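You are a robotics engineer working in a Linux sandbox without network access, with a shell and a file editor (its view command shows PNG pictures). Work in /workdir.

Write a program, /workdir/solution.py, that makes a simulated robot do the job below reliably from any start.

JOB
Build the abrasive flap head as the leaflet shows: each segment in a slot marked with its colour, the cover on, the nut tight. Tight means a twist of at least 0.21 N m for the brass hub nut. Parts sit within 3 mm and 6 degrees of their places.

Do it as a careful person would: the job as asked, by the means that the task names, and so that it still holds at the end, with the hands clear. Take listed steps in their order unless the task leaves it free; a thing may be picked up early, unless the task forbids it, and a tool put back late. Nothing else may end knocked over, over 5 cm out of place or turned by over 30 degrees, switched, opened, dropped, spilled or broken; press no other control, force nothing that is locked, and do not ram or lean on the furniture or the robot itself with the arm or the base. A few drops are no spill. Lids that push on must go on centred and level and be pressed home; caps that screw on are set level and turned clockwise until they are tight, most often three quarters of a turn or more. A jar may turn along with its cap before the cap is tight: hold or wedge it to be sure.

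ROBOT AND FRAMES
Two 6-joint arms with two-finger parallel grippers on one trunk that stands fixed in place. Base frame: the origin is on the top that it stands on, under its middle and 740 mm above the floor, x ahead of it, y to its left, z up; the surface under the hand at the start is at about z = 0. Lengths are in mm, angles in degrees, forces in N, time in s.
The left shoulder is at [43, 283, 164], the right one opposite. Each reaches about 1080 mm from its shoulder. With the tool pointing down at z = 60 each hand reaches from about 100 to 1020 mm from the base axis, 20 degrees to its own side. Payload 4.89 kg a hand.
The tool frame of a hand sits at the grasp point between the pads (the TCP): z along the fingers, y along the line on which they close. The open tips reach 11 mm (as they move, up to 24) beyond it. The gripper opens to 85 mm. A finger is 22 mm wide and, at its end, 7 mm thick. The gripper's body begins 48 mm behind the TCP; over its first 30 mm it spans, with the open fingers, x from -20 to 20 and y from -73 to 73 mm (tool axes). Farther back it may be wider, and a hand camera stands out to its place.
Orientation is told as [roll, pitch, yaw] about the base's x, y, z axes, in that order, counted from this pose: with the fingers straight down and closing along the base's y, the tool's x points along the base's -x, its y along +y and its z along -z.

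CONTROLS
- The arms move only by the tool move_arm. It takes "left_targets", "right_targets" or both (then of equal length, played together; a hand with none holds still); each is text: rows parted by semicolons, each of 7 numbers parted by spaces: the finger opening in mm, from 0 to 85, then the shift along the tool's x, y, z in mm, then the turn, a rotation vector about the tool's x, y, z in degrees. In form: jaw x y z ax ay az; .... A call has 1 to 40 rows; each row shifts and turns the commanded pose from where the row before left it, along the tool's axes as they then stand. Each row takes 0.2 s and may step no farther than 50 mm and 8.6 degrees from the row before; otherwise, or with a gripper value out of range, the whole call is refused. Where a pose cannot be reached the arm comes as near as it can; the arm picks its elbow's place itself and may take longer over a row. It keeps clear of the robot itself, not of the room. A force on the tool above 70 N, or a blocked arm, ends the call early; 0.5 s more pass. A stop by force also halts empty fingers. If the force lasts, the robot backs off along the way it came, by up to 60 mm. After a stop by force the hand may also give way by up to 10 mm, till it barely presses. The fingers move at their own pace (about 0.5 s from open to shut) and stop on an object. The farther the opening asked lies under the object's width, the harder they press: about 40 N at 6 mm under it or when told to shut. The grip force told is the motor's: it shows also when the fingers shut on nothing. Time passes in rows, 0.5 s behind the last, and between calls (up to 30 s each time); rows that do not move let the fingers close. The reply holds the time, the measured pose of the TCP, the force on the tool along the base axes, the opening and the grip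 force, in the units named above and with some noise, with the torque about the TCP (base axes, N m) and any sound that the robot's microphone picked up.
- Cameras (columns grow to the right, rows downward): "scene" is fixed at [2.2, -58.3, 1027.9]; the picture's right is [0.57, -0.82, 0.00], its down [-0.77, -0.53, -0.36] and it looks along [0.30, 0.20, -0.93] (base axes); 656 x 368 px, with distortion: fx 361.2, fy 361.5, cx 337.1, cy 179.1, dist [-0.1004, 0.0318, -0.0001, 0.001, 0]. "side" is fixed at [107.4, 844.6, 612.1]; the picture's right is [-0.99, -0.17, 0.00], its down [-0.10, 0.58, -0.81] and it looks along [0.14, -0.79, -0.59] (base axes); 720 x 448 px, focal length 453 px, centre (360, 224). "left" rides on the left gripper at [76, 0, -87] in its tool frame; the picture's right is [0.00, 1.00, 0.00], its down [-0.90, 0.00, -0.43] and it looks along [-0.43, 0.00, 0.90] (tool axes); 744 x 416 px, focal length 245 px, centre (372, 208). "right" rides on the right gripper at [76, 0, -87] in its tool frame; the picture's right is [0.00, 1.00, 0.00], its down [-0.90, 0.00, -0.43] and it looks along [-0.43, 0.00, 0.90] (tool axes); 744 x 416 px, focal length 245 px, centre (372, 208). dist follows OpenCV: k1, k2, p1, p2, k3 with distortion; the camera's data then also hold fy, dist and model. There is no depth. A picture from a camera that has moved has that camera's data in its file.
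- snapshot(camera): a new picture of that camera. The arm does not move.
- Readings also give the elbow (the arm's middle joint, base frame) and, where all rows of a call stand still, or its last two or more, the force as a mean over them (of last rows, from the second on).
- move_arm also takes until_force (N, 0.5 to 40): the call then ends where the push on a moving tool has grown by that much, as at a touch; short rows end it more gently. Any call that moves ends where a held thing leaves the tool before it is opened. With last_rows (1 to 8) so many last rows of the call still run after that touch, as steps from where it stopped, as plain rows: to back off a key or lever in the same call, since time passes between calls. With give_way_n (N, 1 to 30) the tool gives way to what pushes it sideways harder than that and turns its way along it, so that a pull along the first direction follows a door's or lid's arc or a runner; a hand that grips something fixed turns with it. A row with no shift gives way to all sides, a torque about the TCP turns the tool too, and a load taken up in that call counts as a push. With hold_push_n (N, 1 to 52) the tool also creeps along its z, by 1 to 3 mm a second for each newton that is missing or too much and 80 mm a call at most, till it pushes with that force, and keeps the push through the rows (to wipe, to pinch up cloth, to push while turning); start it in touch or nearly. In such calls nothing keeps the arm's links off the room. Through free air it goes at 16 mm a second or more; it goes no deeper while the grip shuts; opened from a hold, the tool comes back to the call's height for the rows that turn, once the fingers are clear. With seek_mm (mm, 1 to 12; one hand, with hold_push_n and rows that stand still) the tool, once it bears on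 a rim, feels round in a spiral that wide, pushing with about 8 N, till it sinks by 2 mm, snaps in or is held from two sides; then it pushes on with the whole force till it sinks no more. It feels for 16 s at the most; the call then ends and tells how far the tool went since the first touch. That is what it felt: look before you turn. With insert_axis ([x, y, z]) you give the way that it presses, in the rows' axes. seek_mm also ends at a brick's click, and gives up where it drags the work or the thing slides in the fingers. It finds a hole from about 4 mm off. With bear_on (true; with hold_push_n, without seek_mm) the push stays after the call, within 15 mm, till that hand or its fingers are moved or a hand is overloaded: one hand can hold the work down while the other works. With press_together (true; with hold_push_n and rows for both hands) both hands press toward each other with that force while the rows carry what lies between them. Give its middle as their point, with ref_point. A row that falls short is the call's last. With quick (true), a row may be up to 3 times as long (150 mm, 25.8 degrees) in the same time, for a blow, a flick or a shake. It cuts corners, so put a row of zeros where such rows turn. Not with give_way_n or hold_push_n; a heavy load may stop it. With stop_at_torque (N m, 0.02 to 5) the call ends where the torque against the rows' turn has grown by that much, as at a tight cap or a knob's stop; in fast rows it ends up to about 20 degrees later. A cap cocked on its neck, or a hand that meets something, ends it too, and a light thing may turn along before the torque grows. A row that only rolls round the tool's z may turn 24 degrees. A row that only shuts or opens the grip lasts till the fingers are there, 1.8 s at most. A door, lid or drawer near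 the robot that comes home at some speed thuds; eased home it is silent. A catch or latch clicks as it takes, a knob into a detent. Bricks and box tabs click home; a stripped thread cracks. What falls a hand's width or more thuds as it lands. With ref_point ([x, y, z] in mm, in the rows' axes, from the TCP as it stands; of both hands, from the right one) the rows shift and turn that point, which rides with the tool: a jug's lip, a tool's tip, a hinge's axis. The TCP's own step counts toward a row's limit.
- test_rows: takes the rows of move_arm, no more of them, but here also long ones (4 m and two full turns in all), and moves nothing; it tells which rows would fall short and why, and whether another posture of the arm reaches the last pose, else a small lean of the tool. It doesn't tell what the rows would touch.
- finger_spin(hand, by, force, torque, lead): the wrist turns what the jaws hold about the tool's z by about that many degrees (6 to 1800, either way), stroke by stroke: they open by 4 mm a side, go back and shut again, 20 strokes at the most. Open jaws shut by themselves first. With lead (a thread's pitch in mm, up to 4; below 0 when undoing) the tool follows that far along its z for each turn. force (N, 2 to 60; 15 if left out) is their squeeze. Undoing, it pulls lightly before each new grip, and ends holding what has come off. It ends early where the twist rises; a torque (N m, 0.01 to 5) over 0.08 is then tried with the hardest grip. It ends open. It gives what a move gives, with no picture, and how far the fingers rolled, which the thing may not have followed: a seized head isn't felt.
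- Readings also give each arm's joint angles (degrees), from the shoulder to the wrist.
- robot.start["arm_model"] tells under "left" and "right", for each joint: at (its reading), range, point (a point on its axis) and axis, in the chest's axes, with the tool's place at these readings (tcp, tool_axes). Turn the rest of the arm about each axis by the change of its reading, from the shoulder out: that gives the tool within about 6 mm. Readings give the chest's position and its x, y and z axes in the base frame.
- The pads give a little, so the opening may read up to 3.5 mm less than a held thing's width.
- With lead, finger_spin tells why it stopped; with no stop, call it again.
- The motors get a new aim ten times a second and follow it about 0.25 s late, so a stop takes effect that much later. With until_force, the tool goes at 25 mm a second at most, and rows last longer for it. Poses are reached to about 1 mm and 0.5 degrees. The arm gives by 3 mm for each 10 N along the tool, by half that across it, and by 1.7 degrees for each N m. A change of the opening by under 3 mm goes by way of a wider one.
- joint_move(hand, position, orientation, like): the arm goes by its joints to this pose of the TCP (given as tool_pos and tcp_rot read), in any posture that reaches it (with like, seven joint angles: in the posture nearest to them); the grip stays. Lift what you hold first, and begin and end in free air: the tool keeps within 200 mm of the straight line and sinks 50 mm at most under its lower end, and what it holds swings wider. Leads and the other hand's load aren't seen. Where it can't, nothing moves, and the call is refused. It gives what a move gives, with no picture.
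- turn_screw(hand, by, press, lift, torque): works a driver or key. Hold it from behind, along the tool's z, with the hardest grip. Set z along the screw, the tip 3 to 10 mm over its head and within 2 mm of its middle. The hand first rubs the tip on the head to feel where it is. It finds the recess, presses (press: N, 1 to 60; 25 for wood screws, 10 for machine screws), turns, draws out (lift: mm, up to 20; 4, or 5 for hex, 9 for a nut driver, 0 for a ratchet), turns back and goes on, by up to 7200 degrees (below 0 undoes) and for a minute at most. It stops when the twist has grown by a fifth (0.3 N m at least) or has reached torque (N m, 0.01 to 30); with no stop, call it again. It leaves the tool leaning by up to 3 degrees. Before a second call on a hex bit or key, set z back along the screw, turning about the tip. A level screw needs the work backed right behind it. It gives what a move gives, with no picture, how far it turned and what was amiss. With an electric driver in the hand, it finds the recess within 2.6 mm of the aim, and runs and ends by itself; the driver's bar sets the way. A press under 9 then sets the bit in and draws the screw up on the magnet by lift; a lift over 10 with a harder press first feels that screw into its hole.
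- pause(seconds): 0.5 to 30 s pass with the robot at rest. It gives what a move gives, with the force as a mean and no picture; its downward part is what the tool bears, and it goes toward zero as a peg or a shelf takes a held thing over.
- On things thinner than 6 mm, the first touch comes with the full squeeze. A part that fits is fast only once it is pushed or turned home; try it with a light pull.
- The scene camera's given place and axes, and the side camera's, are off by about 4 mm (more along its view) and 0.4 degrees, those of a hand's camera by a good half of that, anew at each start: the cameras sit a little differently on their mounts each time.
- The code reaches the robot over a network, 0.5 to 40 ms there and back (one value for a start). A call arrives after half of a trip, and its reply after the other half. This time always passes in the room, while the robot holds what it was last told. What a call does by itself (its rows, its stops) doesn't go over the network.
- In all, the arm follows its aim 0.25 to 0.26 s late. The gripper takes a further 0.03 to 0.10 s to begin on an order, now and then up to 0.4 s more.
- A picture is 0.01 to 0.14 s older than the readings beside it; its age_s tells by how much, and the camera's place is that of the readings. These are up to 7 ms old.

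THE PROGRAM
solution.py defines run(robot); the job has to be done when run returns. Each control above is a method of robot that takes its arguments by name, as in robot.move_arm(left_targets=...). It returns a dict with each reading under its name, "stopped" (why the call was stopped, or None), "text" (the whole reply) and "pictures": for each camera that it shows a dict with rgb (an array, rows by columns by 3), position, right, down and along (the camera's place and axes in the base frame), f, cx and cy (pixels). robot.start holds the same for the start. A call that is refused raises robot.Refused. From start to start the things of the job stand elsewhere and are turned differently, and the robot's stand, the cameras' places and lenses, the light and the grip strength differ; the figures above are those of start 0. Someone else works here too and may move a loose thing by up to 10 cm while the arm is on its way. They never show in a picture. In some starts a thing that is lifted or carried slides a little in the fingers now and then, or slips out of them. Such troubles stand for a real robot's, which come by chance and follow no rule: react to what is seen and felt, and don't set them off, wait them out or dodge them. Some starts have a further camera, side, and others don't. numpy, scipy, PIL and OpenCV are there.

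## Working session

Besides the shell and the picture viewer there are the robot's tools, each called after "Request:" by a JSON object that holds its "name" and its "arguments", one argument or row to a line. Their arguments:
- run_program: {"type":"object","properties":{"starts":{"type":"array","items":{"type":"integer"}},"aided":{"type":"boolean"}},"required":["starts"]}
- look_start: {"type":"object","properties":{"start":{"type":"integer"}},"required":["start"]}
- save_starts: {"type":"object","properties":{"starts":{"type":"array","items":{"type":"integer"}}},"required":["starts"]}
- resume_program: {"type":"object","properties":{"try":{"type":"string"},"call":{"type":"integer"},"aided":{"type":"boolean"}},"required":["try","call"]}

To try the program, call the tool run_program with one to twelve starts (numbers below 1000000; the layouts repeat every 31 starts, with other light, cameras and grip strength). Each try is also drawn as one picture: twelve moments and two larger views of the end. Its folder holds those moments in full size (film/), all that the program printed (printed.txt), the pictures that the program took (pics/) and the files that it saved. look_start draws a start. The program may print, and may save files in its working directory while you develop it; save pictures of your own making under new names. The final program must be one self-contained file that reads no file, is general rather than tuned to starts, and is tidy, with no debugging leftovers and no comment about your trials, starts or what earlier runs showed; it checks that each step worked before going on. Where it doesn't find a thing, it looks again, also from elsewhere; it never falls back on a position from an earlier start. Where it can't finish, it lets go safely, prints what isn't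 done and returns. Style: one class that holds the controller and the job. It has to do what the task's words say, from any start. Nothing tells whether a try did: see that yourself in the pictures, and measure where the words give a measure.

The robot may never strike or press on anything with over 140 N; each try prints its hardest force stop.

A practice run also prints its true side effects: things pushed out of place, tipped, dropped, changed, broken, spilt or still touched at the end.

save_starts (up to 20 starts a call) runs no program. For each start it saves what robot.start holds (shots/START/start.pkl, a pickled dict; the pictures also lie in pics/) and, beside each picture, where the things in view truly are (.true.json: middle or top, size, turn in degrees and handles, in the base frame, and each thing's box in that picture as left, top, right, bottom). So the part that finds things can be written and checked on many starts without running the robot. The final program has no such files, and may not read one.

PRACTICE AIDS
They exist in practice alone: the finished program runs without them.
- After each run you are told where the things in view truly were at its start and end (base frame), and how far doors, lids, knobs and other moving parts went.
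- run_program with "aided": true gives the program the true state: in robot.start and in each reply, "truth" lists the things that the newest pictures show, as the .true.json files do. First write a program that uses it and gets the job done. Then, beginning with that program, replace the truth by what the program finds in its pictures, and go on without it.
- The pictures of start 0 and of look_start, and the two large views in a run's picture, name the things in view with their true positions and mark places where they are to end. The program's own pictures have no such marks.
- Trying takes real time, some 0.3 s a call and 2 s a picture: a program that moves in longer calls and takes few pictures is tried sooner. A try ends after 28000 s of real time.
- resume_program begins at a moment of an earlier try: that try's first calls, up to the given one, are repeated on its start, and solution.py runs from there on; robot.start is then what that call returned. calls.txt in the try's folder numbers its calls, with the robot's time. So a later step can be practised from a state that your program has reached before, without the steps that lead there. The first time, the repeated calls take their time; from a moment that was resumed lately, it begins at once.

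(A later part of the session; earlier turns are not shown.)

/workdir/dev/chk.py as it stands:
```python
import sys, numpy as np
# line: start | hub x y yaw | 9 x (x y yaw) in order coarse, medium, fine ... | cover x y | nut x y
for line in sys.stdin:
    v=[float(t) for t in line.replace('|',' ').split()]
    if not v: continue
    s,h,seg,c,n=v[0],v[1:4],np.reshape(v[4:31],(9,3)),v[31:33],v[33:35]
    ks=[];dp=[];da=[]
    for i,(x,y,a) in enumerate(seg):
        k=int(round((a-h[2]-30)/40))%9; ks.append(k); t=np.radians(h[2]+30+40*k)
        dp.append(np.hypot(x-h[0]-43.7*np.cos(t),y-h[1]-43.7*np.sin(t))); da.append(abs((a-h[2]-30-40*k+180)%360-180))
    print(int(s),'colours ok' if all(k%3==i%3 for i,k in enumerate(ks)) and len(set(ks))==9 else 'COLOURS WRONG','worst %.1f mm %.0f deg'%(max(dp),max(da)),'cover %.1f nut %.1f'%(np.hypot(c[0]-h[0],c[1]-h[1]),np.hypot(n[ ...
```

Request:
{"name": "run_program", "arguments": {
  "starts": [236,240,241,242,244,246,247,500017,731903,912345]
}}

```text
start 236: the program ran to its end; ended at 874 s after 570 calls; force stops 0; side effects: none; picture: runs/047_start236/film.png
truly, at the start (base frame, mm): slotted hub middle [240.0, -74.0, 40.0], turned 90.0 degrees; coarse abrasive segment middle [339.0, 276.0, 20.0], turned -15.0 degrees; medium abrasive segment middle [161.0, 340.0, 20.0], turned 75.0 degrees; fine abrasive segment middle [135.0, 76.0, 20.0], turned -45.0 degrees; coarse abrasive segment middle [396.0, -92.0, 20.0], turned -65.0 degrees; medium abrasive segment middle [324.0, 334.0, 20.0], turned -55.0 degrees; fine abrasive segment middle [397.0, 21.0, 20.0], turned 79.0 degrees; coarse abrasive segment middle [376.0, 164.0, 20.0], turned 171.0 degrees; medium abrasive segment middle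 [190.0, -163.0, 20.0], turned 27.0 degrees; fine abrasive segment middle [282.0, -227.0, 20.0], turned 73.0 degrees; hub cover middle [352.0, -215.0, 8.0], turned 58.0 degrees; brass hub nut middle [343.0, 3.0, 9.0], turned 130.0 degrees; flap head leaflet middle [573.0, -83.0, 133.0], turned -90.0 degrees
truly, at the end (base frame, mm): slotted hub middle [241.0, -75.0, 40.0], turned 88.0 degrees; coarse abrasive segment middle [220.0, -37.0, 30.0], turned 118.0 degrees; medium abrasive segment middle [275.0, -48.0, 30.0], turned 38.0 degrees; fine abrasive segment middle [249.0, -33.0, 30.0], turned 78.0 degrees; coarse abrasive segment middle [285.0, -76.0, 30.0], turned -1.0 degrees; medium abrasive segment middle [199.0, -59.0, 30.0], turned 158.0 degrees; fine abrasive segment middle [199.0, -89.0, 30.0], turned -162.0 degrees; coarse abrasive segment middle [217.0, -113.0, 30.0], turned -122.0 degrees; medium abrasive segment middle [246.0, -118.0, 30.0], turned -82.0 degrees; fine abrasive segment middle [273.0, -105.0, 30.0], turned -41.0 degrees; hub cover middle [241.0, -76.0, 58.0], turned 42.0 degrees; brass hub nut middle [241.0, -75.0, 75.0], turned 179.0 degrees
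Looking again: a part has slipped out of the fingers
The flap head is built. The nut took a twist of 0.31 N m.

start 240: the program ran to its end; ended at 919 s after 559 calls; force stops 0; side effects: none; picture: runs/047_start240/film.png
truly, at the start (base frame, mm): slotted hub middle [369.0, -104.0, 40.0], turned -158.0 degrees; coarse abrasive segment middle [295.0, 233.0, 20.0], turned 171.0 degrees; medium abrasive segment middle [374.0, 39.0, 20.0], turned 8.0 degrees; fine abrasive segment middle [106.0, 221.0, 6.0], turned 94.0 degrees; coarse abrasive segment middle [231.0, -95.0, 20.0], turned -177.0 degrees; medium abrasive segment middle [322.0, 361.0, 20.0], turned 0.0 degrees; fine abrasive segment middle [346.0, -285.0, 20.0], turned -74.0 degrees; coarse abrasive segment middle [410.0, 99.0, 20.0], turned 150.0 degrees; medium abrasive segment middle [173.0, 1.0, 20.0], turned 117.0 degrees; fine abrasive segment middle [258.0, -235.0, 32.0], turned -8.0 degrees; hub cover middle [136.0, -159.0, 8.0], turned 147.0 degrees; brass hub nut middle [351.0, 91.0, 9.0], turned 8.0 degrees; flap head leaflet middle [607.0, 8.0, 133.0], turned -85.0 degrees; ribbed block middle [235.0, -236.0, 10.0], turned -89.0 degrees
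truly, at the end (base frame, mm): slotted hub middle [367.0, -105.0, 40.0], turned 170.0 degrees; coarse abrasive segment middle [400.0, -133.0, 30.0], turned -41.0 degrees; medium abrasive segment middle [345.0, -142.0, 30.0], turned -121.0 degrees; fine abrasive segment middle [401.0, -76.0, 30.0], turned 40.0 degrees; coarse abrasive segment middle [326.0, -119.0, 30.0], turned -160.0 degrees; medium abrasive segment middle [411.0, -105.0, 30.0], turned -1.0 degrees; fine abrasive segment middle [374.0, -148.0, 30.0], turned -81.0 degrees; coarse abrasive segment middle [375.0, -62.0, 30.0], turned 80.0 degrees; medium abrasive segment middle [345.0, -67.0, 30.0], turned 120.0 degrees; fine abrasive segment middle [325.0, -89.0, 30.0], turned 160.0 degrees; hub cover middle [367.0, -104.0, 58.0], turned -45.0 degrees; brass hub nut middle [367.0, -105.0, 75.0], turned -110.0 degrees
The flap head is built. The nut took a twist of 0.35 N m.

start 241: the program ran to its end; ended at 809 s after 505 calls; force stops 0; side effects: none; picture: runs/047_start241/film.png
truly, at the start (base frame, mm): slotted hub middle [230.0, 64.0, 40.0], turned -120.0 degrees; coarse abrasive segment middle [408.0, 146.0, 20.0], turned 39.0 degrees; medium abrasive segment middle [378.0, 28.0, 20.0], turned -151.0 degrees; fine abrasive segment middle [326.0, 251.0, 20.0], turned 156.0 degrees; coarse abrasive segment middle [295.0, -266.0, 20.0], turned -55.0 degrees; medium abrasive segment middle [144.0, -58.0, 20.0], turned -144.0 degrees; fine abrasive segment middle [383.0, -35.0, 20.0], turned 19.0 degrees; coarse abrasive segment middle [177.0, 386.0, 20.0], turned 75.0 degrees; medium abrasive segment middle [291.0, -51.0, 20.0], turned 129.0 degrees; fine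 abrasive segment middle [234.0, -370.0, 20.0], turned -34.0 degrees; hub cover middle [403.0, -134.0, 8.0], turned 177.0 degrees; brass hub nut middle [307.0, 306.0, 9.0], turned 67.0 degrees; flap head leaflet middle [590.0, 85.0, 133.0], turned -85.0 degrees; ribbed block middle [230.0, -220.0, 10.0], turned -90.0 degrees
truly, at the end (base frame, mm): slotted hub middle [231.0, 66.0, 40.0], turned -123.0 degrees; coarse abrasive segment middle [194.0, 89.0, 30.0], turned 148.0 degrees; medium abrasive segment middle [187.0, 61.0, 30.0], turned -173.0 degrees; fine abrasive segment middle [219.0, 107.0, 30.0], turned 107.0 degrees; coarse abrasive segment middle [229.0, 22.0, 30.0], turned -93.0 degrees; medium abrasive segment middle [248.0, 106.0, 30.0], turned 67.0 degrees; fine abrasive segment middle [202.0, 34.0, 30.0], turned -133.0 degrees; coarse abrasive segment middle [270.0, 86.0, 30.0], turned 27.0 degrees; medium abrasive segment middle [258.0, 30.0, 30.0], turned -53.0 degrees; fine abrasive segment middle [275.0, 55.0, 30.0], turned -13.0 degrees; hub cover middle [231.0, 66.0, 58.0], turned -145.0 degrees; brass hub nut middle [231.0, 66.0, 75.0], turned 132.0 degrees
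The flap head is built. The nut took a twist of 0.36 N m.

start 242: the program ran to its end; ended at 795 s after 487 calls; force stops 0; side effects: none; picture: runs/047_start242/film.png
truly, at the start (base frame, mm): slotted hub middle [234.0, -36.0, 40.0], turned 65.0 degrees; coarse abrasive segment middle [103.0, 85.0, 20.0], turned 112.0 degrees; medium abrasive segment middle [276.0, -183.0, 20.0], turned 42.0 degrees; fine abrasive segment middle [296.0, 260.0, 20.0], turned 176.0 degrees; coarse abrasive segment middle [368.0, -46.0, 20.0], turned 152.0 degrees; medium abrasive segment middle [332.0, 126.0, 20.0], turned 65.0 degrees; fine abrasive segment middle [330.0, -374.0, 20.0], turned -41.0 degrees; coarse abrasive segment middle [95.0, -88.0, 20.0], turned -130.0 degrees; medium abrasive segment middle [181.0, -203.0, 20.0], turned -40.0 degrees; fine abrasive segment middle [364.0, -163.0, 20.0], turned 80.0 degrees; hub cover middle [315.0, -261.0, 8.0], turned -153.0 degrees; brass hub nut middle [372.0, 59.0, 9.0], turned -158.0 degrees; flap head leaflet middle [537.0, -202.0, 133.0], turned -91.0 degrees; ribbed block middle [180.0, -320.0, 10.0], turned -90.0 degrees
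truly, at the end (base frame, mm): slotted hub middle [215.0, -110.0, 40.0], turned 60.0 degrees; coarse abrasive segment middle [253.0, -131.0, 30.0], turned -30.0 degrees; medium abrasive segment middle [200.0, -151.0, 30.0], turned -110.0 degrees; fine abrasive segment middle [243.0, -75.0, 30.0], turned 50.0 degrees; coarse abrasive segment middle [177.0, -132.0, 30.0], turned -150.0 degrees; medium abrasive segment middle [187.0, -76.0, 30.0], turned 130.0 degrees; fine abrasive segment middle [170.0, -102.0, 30.0], turned 170.0 degrees; coarse abrasive segment middle [215.0, -66.0, 30.0], turned 90.0 degrees; medium abrasive segment middle [259.0, -102.0, 30.0], turned 9.0 degrees; fine abrasive segment middle [229.0, -151.0, 30.0], turned -71.0 degrees; hub cover middle [214.0, -109.0, 58.0], turned -93.0 degrees; brass hub nut middle [215.0, -110.0, 75.0], turned -103.0 degrees
The flap head is built. The nut took a twist of 0.33 N m.

start 244: the program ran to its end; ended at 819 s after 507 calls; force stops 0; side effects: none; picture: runs/047_start244/film.png
truly, at the start (base frame, mm): slotted hub middle [303.0, -107.0, 40.0], turned -74.0 degrees; coarse abrasive segment middle [225.0, 482.0, 20.0], turned -96.0 degrees; medium abrasive segment middle [305.0, 376.0, 20.0], turned -87.0 degrees; fine abrasive segment middle [95.0, 191.0, 20.0], turned -123.0 degrees; coarse abrasive segment middle [256.0, -261.0, 20.0], turned -12.0 degrees; medium abrasive segment middle [332.0, 298.0, 20.0], turned -19.0 degrees; fine abrasive segment middle [95.0, -168.0, 20.0], turned 147.0 degrees; coarse abrasive segment middle [249.0, 278.0, 20.0], turned 87.0 degrees; medium abrasive segment middle [197.0, -285.0, 20.0], turned -122.0 degrees;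 fine abrasive segment middle [98.0, 35.0, 20.0], turned 101.0 degrees; hub cover middle [295.0, 102.0, 8.0], turned -6.0 degrees; brass hub nut middle [179.0, 1.0, 9.0], turned -62.0 degrees; flap head leaflet middle [539.0, 58.0, 133.0], turned -95.0 degrees
truly, at the end (base frame, mm): slotted hub middle [303.0, -105.0, 40.0], turned -88.0 degrees; coarse abrasive segment middle [324.0, -67.0, 30.0], turned 59.0 degrees; medium abrasive segment middle [270.0, -135.0, 30.0], turned -137.0 degrees; fine abrasive segment middle [345.0, -89.0, 30.0], turned 21.0 degrees; coarse abrasive segment middle [326.0, -143.0, 30.0], turned -59.0 degrees; medium abrasive segment middle [345.0, -119.0, 30.0], turned -18.0 degrees; fine abrasive segment middle [297.0, -149.0, 30.0], turned -98.0 degrees; coarse abrasive segment middle [259.0, -106.0, 30.0], turned -179.0 degrees; medium abrasive segment middle [294.0, -62.0, 30.0], turned 102.0 degrees; fine abrasive segment middle [269.0, -78.0, 30.0], turned 141.0 degrees; hub cover middle [303.0, -105.0, 58.0], turned -79.0 degrees; brass hub nut middle [303.0, -105.0, 75.0], turned -127.0 degrees
The flap head is built. The nut took a twist of 0.34 N m.

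start 246: the program ran to its end; ended at 1304 s after 842 calls; force stops 0; side effects: none; picture: runs/047_start246/film.png
truly, at the start (base frame, mm): slotted hub middle [262.0, 61.0, 40.0], turned -78.0 degrees; coarse abrasive segment middle [430.0, 184.0, 20.0], turned 90.0 degrees; medium abrasive segment middle [162.0, 287.0, 20.0], turned 30.0 degrees; coarse abrasive segment middle [392.0, -263.0, 20.0], turned 130.0 degrees; medium abrasive segment middle [318.0, 290.0, 20.0], turned -25.0 degrees; fine abrasive segment middle [160.0, 96.0, 20.0], turned 72.0 degrees; coarse abrasive segment middle [378.0, -28.0, 20.0], turned -13.0 degrees; medium abrasive segment middle [153.0, -67.0, 20.0], turned 128.0 degrees; fine abrasive segment middle [242.0, -379.0, 20.0], turned 123.0 degrees; hub cover middle [97.0, -248.0, 8.0], turned -38.0 degrees; brass hub nut middle [329.0, 236.0, 9.0], turned 104.0 degrees; flap head leaflet middle [579.0, -59.0, 133.0], turned -88.0 degrees
truly, at the end (base frame, mm): slotted hub middle [263.0, 62.0, 40.0], turned -80.0 degrees; coarse abrasive segment middle [278.0, 103.0, 30.0], turned 70.0 degrees; medium abrasive segment middle [306.0, 55.0, 30.0], turned -11.0 degrees; fine abrasive segment middle [301.0, 84.0, 30.0], turned 30.0 degrees; coarse abrasive segment middle [220.0, 56.0, 30.0], turned -170.0 degrees; medium abrasive segment middle [234.0, 29.0, 30.0], turned -130.0 degrees; fine abrasive segment middle [225.0, 84.0, 30.0], turned 150.0 degrees; coarse abrasive segment middle [291.0, 28.0, 30.0], turned -50.0 degrees; medium abrasive segment middle [248.0, 103.0, 30.0], turned 111.0 degrees; fine abrasive segment middle [263.0, 19.0, 30.0], turned -90.0 degrees; hub cover middle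 [262.0, 63.0, 58.0], turned 25.0 degrees; brass hub nut middle [263.0, 62.0, 75.0], turned 19.0 degrees
Looking again: a part has slipped out of the fingers
Looking again: a part has slipped out of the fingers
Looking again: a part has slipped out of the fingers
The flap head is built. The nut took a twist of 0.35 N m.

start 247: the program ran to its end; ended at 1122 s after 659 calls; force stops 0; side effects: none; picture: runs/047_start247/film.png
truly, at the start (base frame, mm): slotted hub middle [252.0, -21.0, 40.0], turned -85.0 degrees; coarse abrasive segment middle [355.0, 124.0, 20.0], turned -90.0 degrees; medium abrasive segment middle [290.0, 377.0, 20.0], turned -97.0 degrees; fine abrasive segment middle [155.0, 222.0, 20.0], turned -132.0 degrees; coarse abrasive segment middle [128.0, -222.0, 20.0], turned -6.0 degrees; medium abrasive segment middle [161.0, 120.0, 20.0], turned -43.0 degrees; fine abrasive segment middle [418.0, 20.0, 20.0], turned 141.0 degrees; coarse abrasive segment middle [165.0, 349.0, 20.0], turned -120.0 degrees; medium abrasive segment middle [161.0, -83.0, 20.0], turned -96.0 degrees; fine abrasive segment middle [278.0, -250.0, 20.0], turned 87.0 degrees; hub cover middle [396.0, -94.0, 8.0], turned -157.0 degrees; brass hub nut middle [321.0, 230.0, 9.0], turned -163.0 degrees; flap head leaflet middle [604.0, 64.0, 133.0], turned -93.0 degrees; ribbed block middle [230.0, 260.0, 10.0], turned -90.0 degrees
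truly, at the end (base frame, mm): slotted hub middle [248.0, -23.0, 40.0], turned -95.0 degrees; coarse abrasive segment middle [204.0, -19.0, 30.0], turned 174.0 degrees; medium abrasive segment middle [212.0, -47.0, 30.0], turned -145.0 degrees; fine abrasive segment middle [218.0, 9.0, 30.0], turned 134.0 degrees; coarse abrasive segment middle [266.0, -64.0, 30.0], turned -65.0 degrees; medium abrasive segment middle [245.0, 22.0, 30.0], turned 94.0 degrees; fine abrasive segment middle [236.0, -65.0, 30.0], turned -105.0 degrees; coarse abrasive segment middle [273.0, 13.0, 30.0], turned 56.0 degrees; medium abrasive segment middle [287.0, -41.0, 30.0], turned -25.0 degrees; fine abrasive segment middle [290.0, -12.0, 30.0], turned 14.0 degrees; hub cover middle [247.0, -23.0, 58.0], turned -173.0 degrees; brass hub nut middle [248.0, -23.0, 75.0], turned -160.0 degrees
Looking again: a part has slipped out of the fingers
Looking again: a part has slipped out of the fingers
Looking again: a part has slipped out of the fingers
The flap head is built. The nut took a twist of 0.33 N m.

start 500017: the program ran to its end; ended at 824 s after 505 calls; force stops 0; side effects: none; picture: runs/047_start500017/film.png
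truly, at the start (base frame, mm): slotted hub middle [100.0, 118.0, 40.0], turned 106.0 degrees; coarse abrasive segment middle [406.0, 323.0, 20.0], turned 51.0 degrees; medium abrasive segment middle [176.0, 316.0, 20.0], turned -76.0 degrees; fine abrasive segment middle [406.0, 254.0, 20.0], turned -15.0 degrees; coarse abrasive segment middle [312.0, -122.0, 20.0], turned -5.0 degrees; medium abrasive segment middle [332.0, 348.0, 20.0], turned 150.0 degrees; fine abrasive segment middle [169.0, -8.0, 20.0], turned 58.0 degrees; coarse abrasive segment middle [321.0, 437.0, 20.0], turned 173.0 degrees; medium abrasive segment middle [156.0, -182.0, 20.0], turned -64.0 degrees; fine abrasive segment middle [355.0, 56.0, 20.0], turned 123.0 degrees; hub cover middle [322.0, -221.0, 8.0], turned -107.0 degrees; brass hub nut middle [98.0, 225.0, 9.0], turned -15.0 degrees; flap head leaflet middle [560.0, 93.0, 133.0], turned -87.0 degrees; ribbed block middle [230.0, -120.0, 10.0], turned -90.0 degrees; ribbed block middle [230.0, 360.0, 10.0], turned -90.0 degrees
truly, at the end (base frame, mm): slotted hub middle [180.0, 118.0, 40.0], turned 103.0 degrees; coarse abrasive segment middle [167.0, 76.0, 30.0], turned -108.0 degrees; medium abrasive segment middle [137.0, 124.0, 30.0], turned 173.0 degrees; fine abrasive segment middle [178.0, 162.0, 30.0], turned 92.0 degrees; coarse abrasive segment middle [223.0, 128.0, 30.0], turned 13.0 degrees; medium abrasive segment middle [207.0, 153.0, 30.0], turned 53.0 degrees; fine abrasive segment middle [219.0, 98.0, 30.0], turned -27.0 degrees; coarse abrasive segment middle [150.0, 150.0, 30.0], turned 133.0 degrees; medium abrasive segment middle [197.0, 78.0, 30.0], turned -68.0 degrees; fine abrasive segment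 middle [143.0, 94.0, 30.0], turned -147.0 degrees; hub cover middle [180.0, 119.0, 58.0], turned -49.0 degrees; brass hub nut middle [180.0, 118.0, 75.0], turned -130.0 degrees
The flap head is built. The nut took a twist of 0.33 N m.

start 731903: the program ran to its end; ended at 1021 s after 605 calls; force stops 0; side effects: none; picture: runs/047_start731903/film.png
truly, at the start (base frame, mm): slotted hub middle [230.0, 64.0, 40.0], turned -120.0 degrees; coarse abrasive segment middle [408.0, 146.0, 20.0], turned 39.0 degrees; medium abrasive segment middle [378.0, 28.0, 20.0], turned -151.0 degrees; fine abrasive segment middle [326.0, 251.0, 20.0], turned 156.0 degrees; coarse abrasive segment middle [295.0, -266.0, 20.0], turned -55.0 degrees; medium abrasive segment middle [144.0, -58.0, 20.0], turned -144.0 degrees; fine abrasive segment middle [383.0, -35.0, 20.0], turned 19.0 degrees; coarse abrasive segment middle [177.0, 386.0, 20.0], turned 75.0 degrees; medium abrasive segment middle [291.0, -51.0, 20.0], turned 129.0 degrees; fine abrasive segment middle [234.0, -370.0, 20.0], turned -34.0 degrees; hub cover middle [403.0, -134.0, 8.0], turned 177.0 degrees; brass hub nut middle [307.0, 306.0, 9.0], turned 67.0 degrees; flap head leaflet middle [590.0, 84.0, 133.0], turned -85.0 degrees; ribbed block middle [230.0, 260.0, 10.0], turned -90.0 degrees
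truly, at the end (base frame, mm): slotted hub middle [230.0, 66.0, 40.0], turned -124.0 degrees; coarse abrasive segment middle [271.0, 86.0, 30.0], turned 26.0 degrees; medium abrasive segment middle [248.0, 107.0, 30.0], turned 66.0 degrees; fine abrasive segment middle [200.0, 34.0, 30.0], turned -134.0 degrees; coarse abrasive segment middle [227.0, 21.0, 30.0], turned -94.0 degrees; medium abrasive segment middle [256.0, 31.0, 30.0], turned -54.0 degrees; fine abrasive segment middle [273.0, 56.0, 30.0], turned -14.0 degrees; coarse abrasive segment middle [194.0, 90.0, 30.0], turned 146.0 degrees; medium abrasive segment middle [186.0, 61.0, 30.0], turned -174.0 degrees; fine abrasive segment middle [218.0, 109.0, 30.0], turned 106.0 degrees; hub cover middle [230.0, 66.0, 58.0], turned -111.0 degrees; brass hub nut middle [230.0, 66.0, 75.0], turned 26.0 degrees
Looking again: a part has slipped out of the fingers
The flap head is built. The nut took a twist of 0.33 N m.

start 912345: the program ran to its end; ended at 949 s after 571 calls; force stops 0; side effects: none; picture: runs/047_start912345/film.png
truly, at the start (base frame, mm): slotted hub middle [363.0, -173.0, 40.0], turned -57.0 degrees; coarse abrasive segment middle [239.0, 345.0, 20.0], turned -158.0 degrees; medium abrasive segment middle [168.0, -102.0, 20.0], turned -144.0 degrees; fine abrasive segment middle [273.0, 12.0, 20.0], turned 147.0 degrees; coarse abrasive segment middle [282.0, -304.0, 20.0], turned -74.0 degrees; medium abrasive segment middle [88.0, 100.0, 6.0], turned -87.0 degrees; fine abrasive segment middle [375.0, -24.0, 20.0], turned 134.0 degrees; coarse abrasive segment middle [352.0, 228.0, 20.0], turned 161.0 degrees; medium abrasive segment middle [165.0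, -308.0, 20.0], turned -173.0 degrees; fine abrasive segment middle [213.0, -190.0, 20.0], turned -34.0 degrees; hub cover middle [380.0, -336.0, 8.0], turned 144.0 degrees; brass hub nut middle [329.0, 68.0, 9.0], turned -133.0 degrees; flap head leaflet middle [580.0, -78.0, 133.0], turned -89.0 degrees; ribbed block middle [230.0, -320.0, 10.0], turned -90.0 degrees
truly, at the end (base frame, mm): slotted hub middle [363.0, -173.0, 40.0], turned -90.0 degrees; coarse abrasive segment middle [385.0, -211.0, 30.0], turned -60.0 degrees; medium abrasive segment middle [330.0, -200.0, 30.0], turned -140.0 degrees; fine abrasive segment middle [404.0, -157.0, 30.0], turned 20.0 degrees; coarse abrasive segment middle [385.0, -133.0, 30.0], turned 60.0 degrees; medium abrasive segment middle [356.0, -129.0, 30.0], turned 99.0 degrees; fine abrasive segment middle [329.0, -144.0, 30.0], turned 140.0 degrees; coarse abrasive segment middle [320.0, -172.0, 30.0], turned -180.0 degrees; medium abrasive segment middle [404.0, -187.0, 30.0], turned -20.0 degrees; fine abrasive segment middle [356.0, -215.0, 30.0], turned -100.0 degrees; hub cover middle [362.0, -172.0, 58.0], turned 73.0 degrees; brass hub nut middle [363.0, -173.0, 75.0], turned 10.0 degrees
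The flap head is built. The nut took a twist of 0.34 N m.
```

```bash
cd /workdir; python3 dev/chk.py <<'E'
236|241 -75 88|220 -37 118 275 -48 38 249 -33 78 285 -76 -1 199 -59 158 199 -89 -162 217 -113 -122 246 -118 -82 273 -105 -41|241 -76|241 -75
240|367 -105 170|400 -133 -41 345 -142 -121 401 -76 40 326 -119 -160 411 -105 -1 374 -148 -81 375 -62 80 345 -67 120 325 -89 160|367 -104|367 -105
241|231 66 -123|194 89 148 187 61 -173 219 107 107 229 22 -93 248 106 67 202 34 -133 270 86 27 258 30 -53 275 55 -13|231 66|231 66
242|215 -110 60|253 -131 -30 200 -151 -110 243 -75 50 177 -132 -150 187 -76 130 170 -102 170 215 -66 90 259 -102 9 229 -151 -71|214 -109|215 -110
244|303 -105 -88|324 -67 59 270 -135 -137 345 -89 21 326 -143 -59 345 -119 -18 297 -149 -98 259 -106 -179 294 -62 102 269 -78 141|303 -105|303 -105
246|263 62 -80|278 103 70 306 55 -11 301 84 30 220 56 -170 234 29 -130 225 84 150 291 28 -50 248 103 111 263 19 -90|262 63|263 62
247|248 -23 -95|204 -19 174 212 -47 -145 218 9 134 266 -64 -65 245 22 94 236 -65 -105 273 13 56 287 -41 -25 290 -12 14|247 -23|248 -23
500017|180 118 103|167 76 -108 137 124 173 178 162 92 223 128 13 207 153 53 219 98 -27 150 150 133 197 78 -68 143 94 -147|180 119|180 118
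731903|230 66 -124|271 86 26 248 107 66 200 34 -134 227 21 -94 256 31 -54 273 56 -14 194 90 146 186 61 -174 218 109 106|230 66|230 66
912345|363 -173 -90|385 -211 -60 330 -200 -140 404 -157 20 385 -133 60 356 -129 99 329 -144 140 320 -172 -180 404 -187 -20 356 -215 -100|362 -172|363 -173
E
echo slips: $(cat runs/04[567]_*/printed.txt | grep -c slipped) in $(grep -l slipped runs/04[567]_*/printed.txt | wc -l) tries
cat runs/04[567]_*/printed.txt | sed 's/[0-9]\.[0-9]*/X/' | sort | uniq -c; cat runs/04[567]_*/printed.txt | grep -o '0\.[0-9]*' | sort | sed -n '1p;$p'
cmp solution.py runs/047_start912345/solution.py && cmp solution.py runs/045_start186/solution.py && echo same file
grep -nE "debug|open\(|truth|pickle|imread|imwrite|^class |print\(" solution.py; grep -n "#" solution.py | grep -v "# ----" | cut -c1-170
ls runs/047_start912345/pics | tail -2
```

```text
236 colours ok worst 1.5 mm 1 deg cover 1.0 nut 0.0
240 colours ok worst 1.4 mm 1 deg cover 1.0 nut 0.0
241 colours ok worst 1.8 mm 1 deg cover 0.0 nut 0.0
242 colours ok worst 2.0 mm 1 deg cover 1.4 nut 0.0
244 colours ok worst 1.5 mm 3 deg cover 0.0 nut 0.0
246 colours ok worst 1.6 mm 1 deg cover 1.4 nut 0.0
247 colours ok worst 1.7 mm 1 deg cover 1.0 nut 0.0
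500017 colours ok worst 0.8 mm 1 deg cover 1.0 nut 0.0
731903 colours ok worst 1.9 mm 0 deg cover 0.0 nut 0.0
912345 colours ok worst 2.2 mm 1 deg cover 1.4 nut 0.0
slips: 30 in 16 tries
     30 Looking again: a part has slipped out of the fingers
     34 The flap head is built. The nut took a twist of X N m.
0.31
0.41
same file
569:class FlapHeadBuilder:
1828:                print("Looking again:", trouble)
1851:            print("Stopped:", trouble)
1855:            print("Not done: " + ", ".join(step[0] for step in self.steps()))
1857:            print(f"The flap head is built. The nut took a twist of {self.twist:.2f} N m.")
17:# The robot.
23:TABLE = np.array([(-110.0, -660.0), (640.0, 660.0)])  # two corners of the area in which things are sought
24:MOST_SLANT = 62.0  # of a hand, from pointing straight down
25:TRAVEL_HEIGHT = 92.0  # whatever stands on the table is lower, but for the leaflet and the nut on its stud
27:# The parts.
28:COLOURS = ("red", "green", "blue")  # in the leaflet's order, and that of the marks round the hub
164:OPEN_TABLE = shift(340)  # the middle of the area in which both hands move freely
166:# Boxes to keep out of, each as a pose and half its sizes.
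172:# The looks of the parts: convex bodies, each with the layer of a view in which it stands out.
184:RESTING_TILTS = {"cover": (144,), "nut": (41, 90)}  # at which they stay on the open table, other than level
186:# Finding them in pictures.
187:HUES = {"red": (-15, 13, 0.42), "green": (100, 140, 0.3), "blue": (208, 235, 0.40),  # from, to, least saturation
189:CONTRAST = {"red": 8, "green": 8, "blue": 8, "light": 20, "ratio": 10, "nut": 14}  # a clear step in each layer
190:ON_TABLE = np.array([10, 10, 0.01, 0.01, 0.01, 10])  # how far a fit may shift and turn a thing, along its own axes
193:WIDE = (6, 6, 4, 4, 3, 2, 1.5)  # how far, in pixels, the rounds of a fit from a rough guess seek their edges
195:# Gripping the round parts: the height of the grip, their width there, and how low the fingertips may go.
199:# Putting on: how far above its place a part meets the rim of its fit, and below which height it has gone in.
202:NUT_GRIP_HEIGHT = 26.0  # of the TCP above the nut's underside
203:SNUG_TWIST = 0.13  # N m: the nut is felt to bear on the cover
204:SURE_TWIST = 0.26  # N m: the 0.21 of the job, and a margin for the sensor's noise
205:FIRM_TWIST = 0.33  # N m: the nut is turned no farther
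206:MOST_GOES = 25  # at one step
208:# What a hand carries, as spheres (x, y, z, radius).
333:    groups = list(product(views, layers))  # each has an unknown of its own: how much the blur widens its shapes
579:        self.loose = []  # the parts that are known to lie about
580:        self.trusted = {}  # colour of which one has fallen -> the segments that are still known to be the right way up
581:        self.seated = {}  # slot -> pose of its segment in the hub's frame
582:        self.unconfirmed = set()  # slots whose segments have not yet been seen in them
583:        self.straightenings = [0] * SLOTS  # how often each has had to be set straight
585:        self.nut_height = None  # of the nut's underside, once it is on the stud
587:        self.twist = 0.0  # with which the nut has been tightened
588:        self.missing = None  # the kind that is needed next, if it has not been found at once
589:        self.searches = 0  # how often the table has been searched for it
590:        self.tried = []  # tool poses that have been used since the last step was done; others are preferred
722:        guarded = radii + np.where(radii < 10.5, 18, 32)  # the controller keeps this far from the robot's own links
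735:        padded = (radii + 30 * (np.arange(len(radii)) >= flange_end))[:forearm_end]  # the joints' housings stand out
1850:        except Exception as trouble:  # whatever it is, the hands have to let go safely
621_right.json
621_right.png
```

```bash
cd /workdir && python3 - <<'E'
import glob, cv2, numpy as np
ims=[]
for d in sorted(glob.glob('runs/047_*')):
    f=sorted(glob.glob(d+'/pics/*.png'), key=lambda s:int(s.split('/')[-1].split('_')[0]))[-1]
    im=cv2.imread(f); h,w=im.shape[:2]
    im=cv2.resize(im[int(h*.15):int(h*.75), int(w*.25):int(w*.70)],(400,300))
    cv2.putText(im,d.split('start')[1],(4,18),0,0.6,(0,255,255),2); ims.append(im)
ims+= [np.zeros_like(ims[0])]*2
cv2.imwrite('/tmp/last10.png',np.vstack([np.hstack(ims[i:i+4]) for i in (0,4,8)]))
E
```

```text
(no output)
```

View /tmp/last10.png

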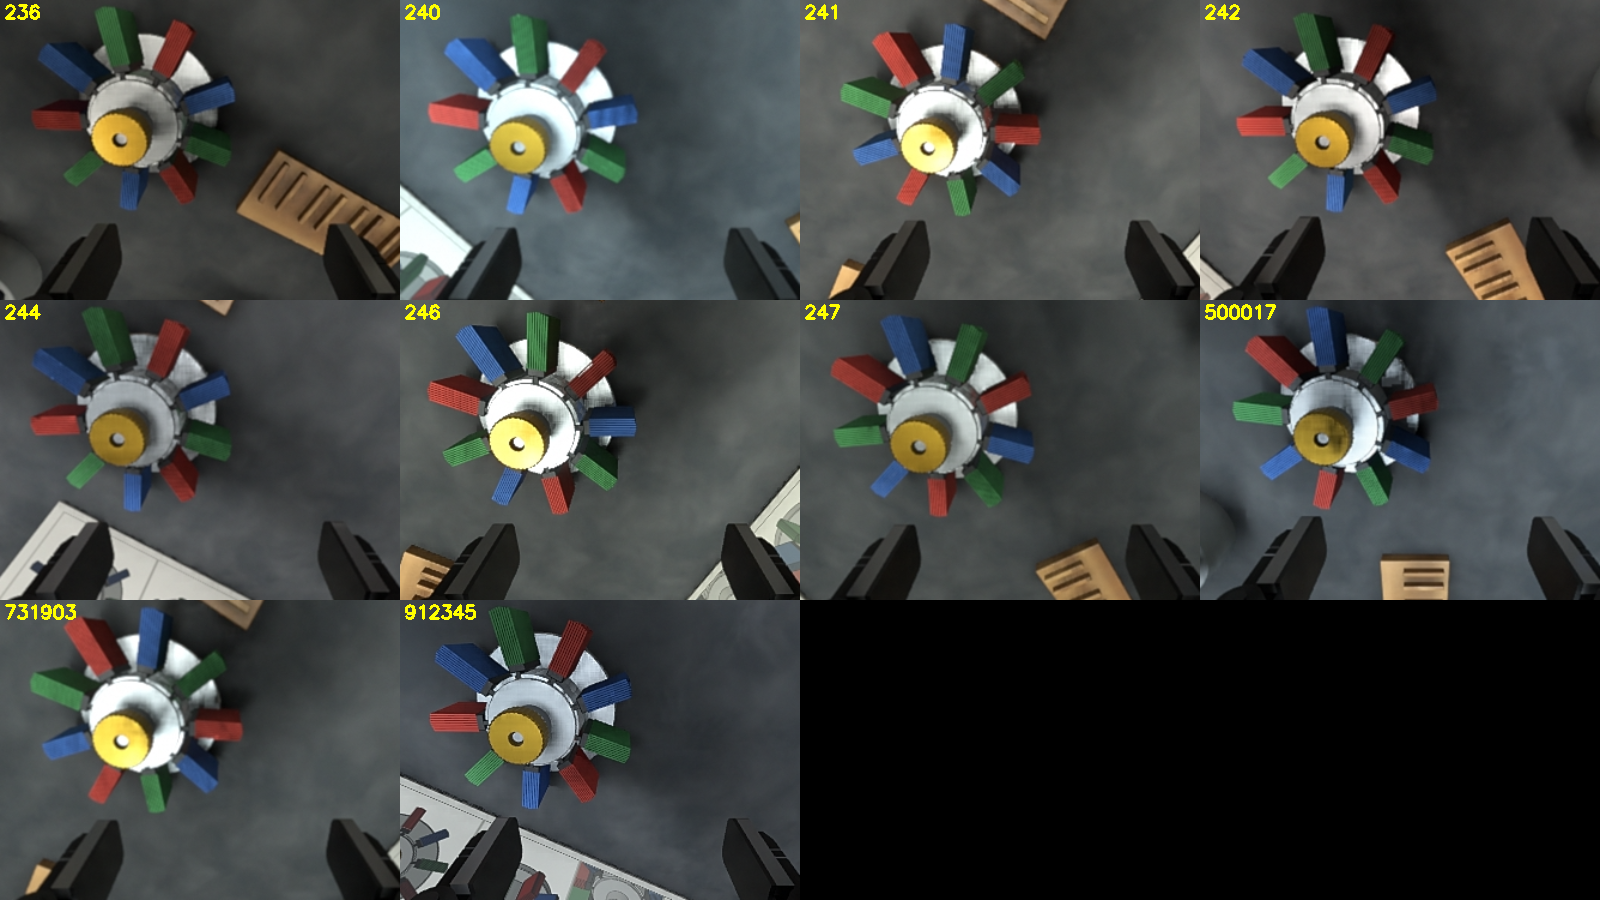

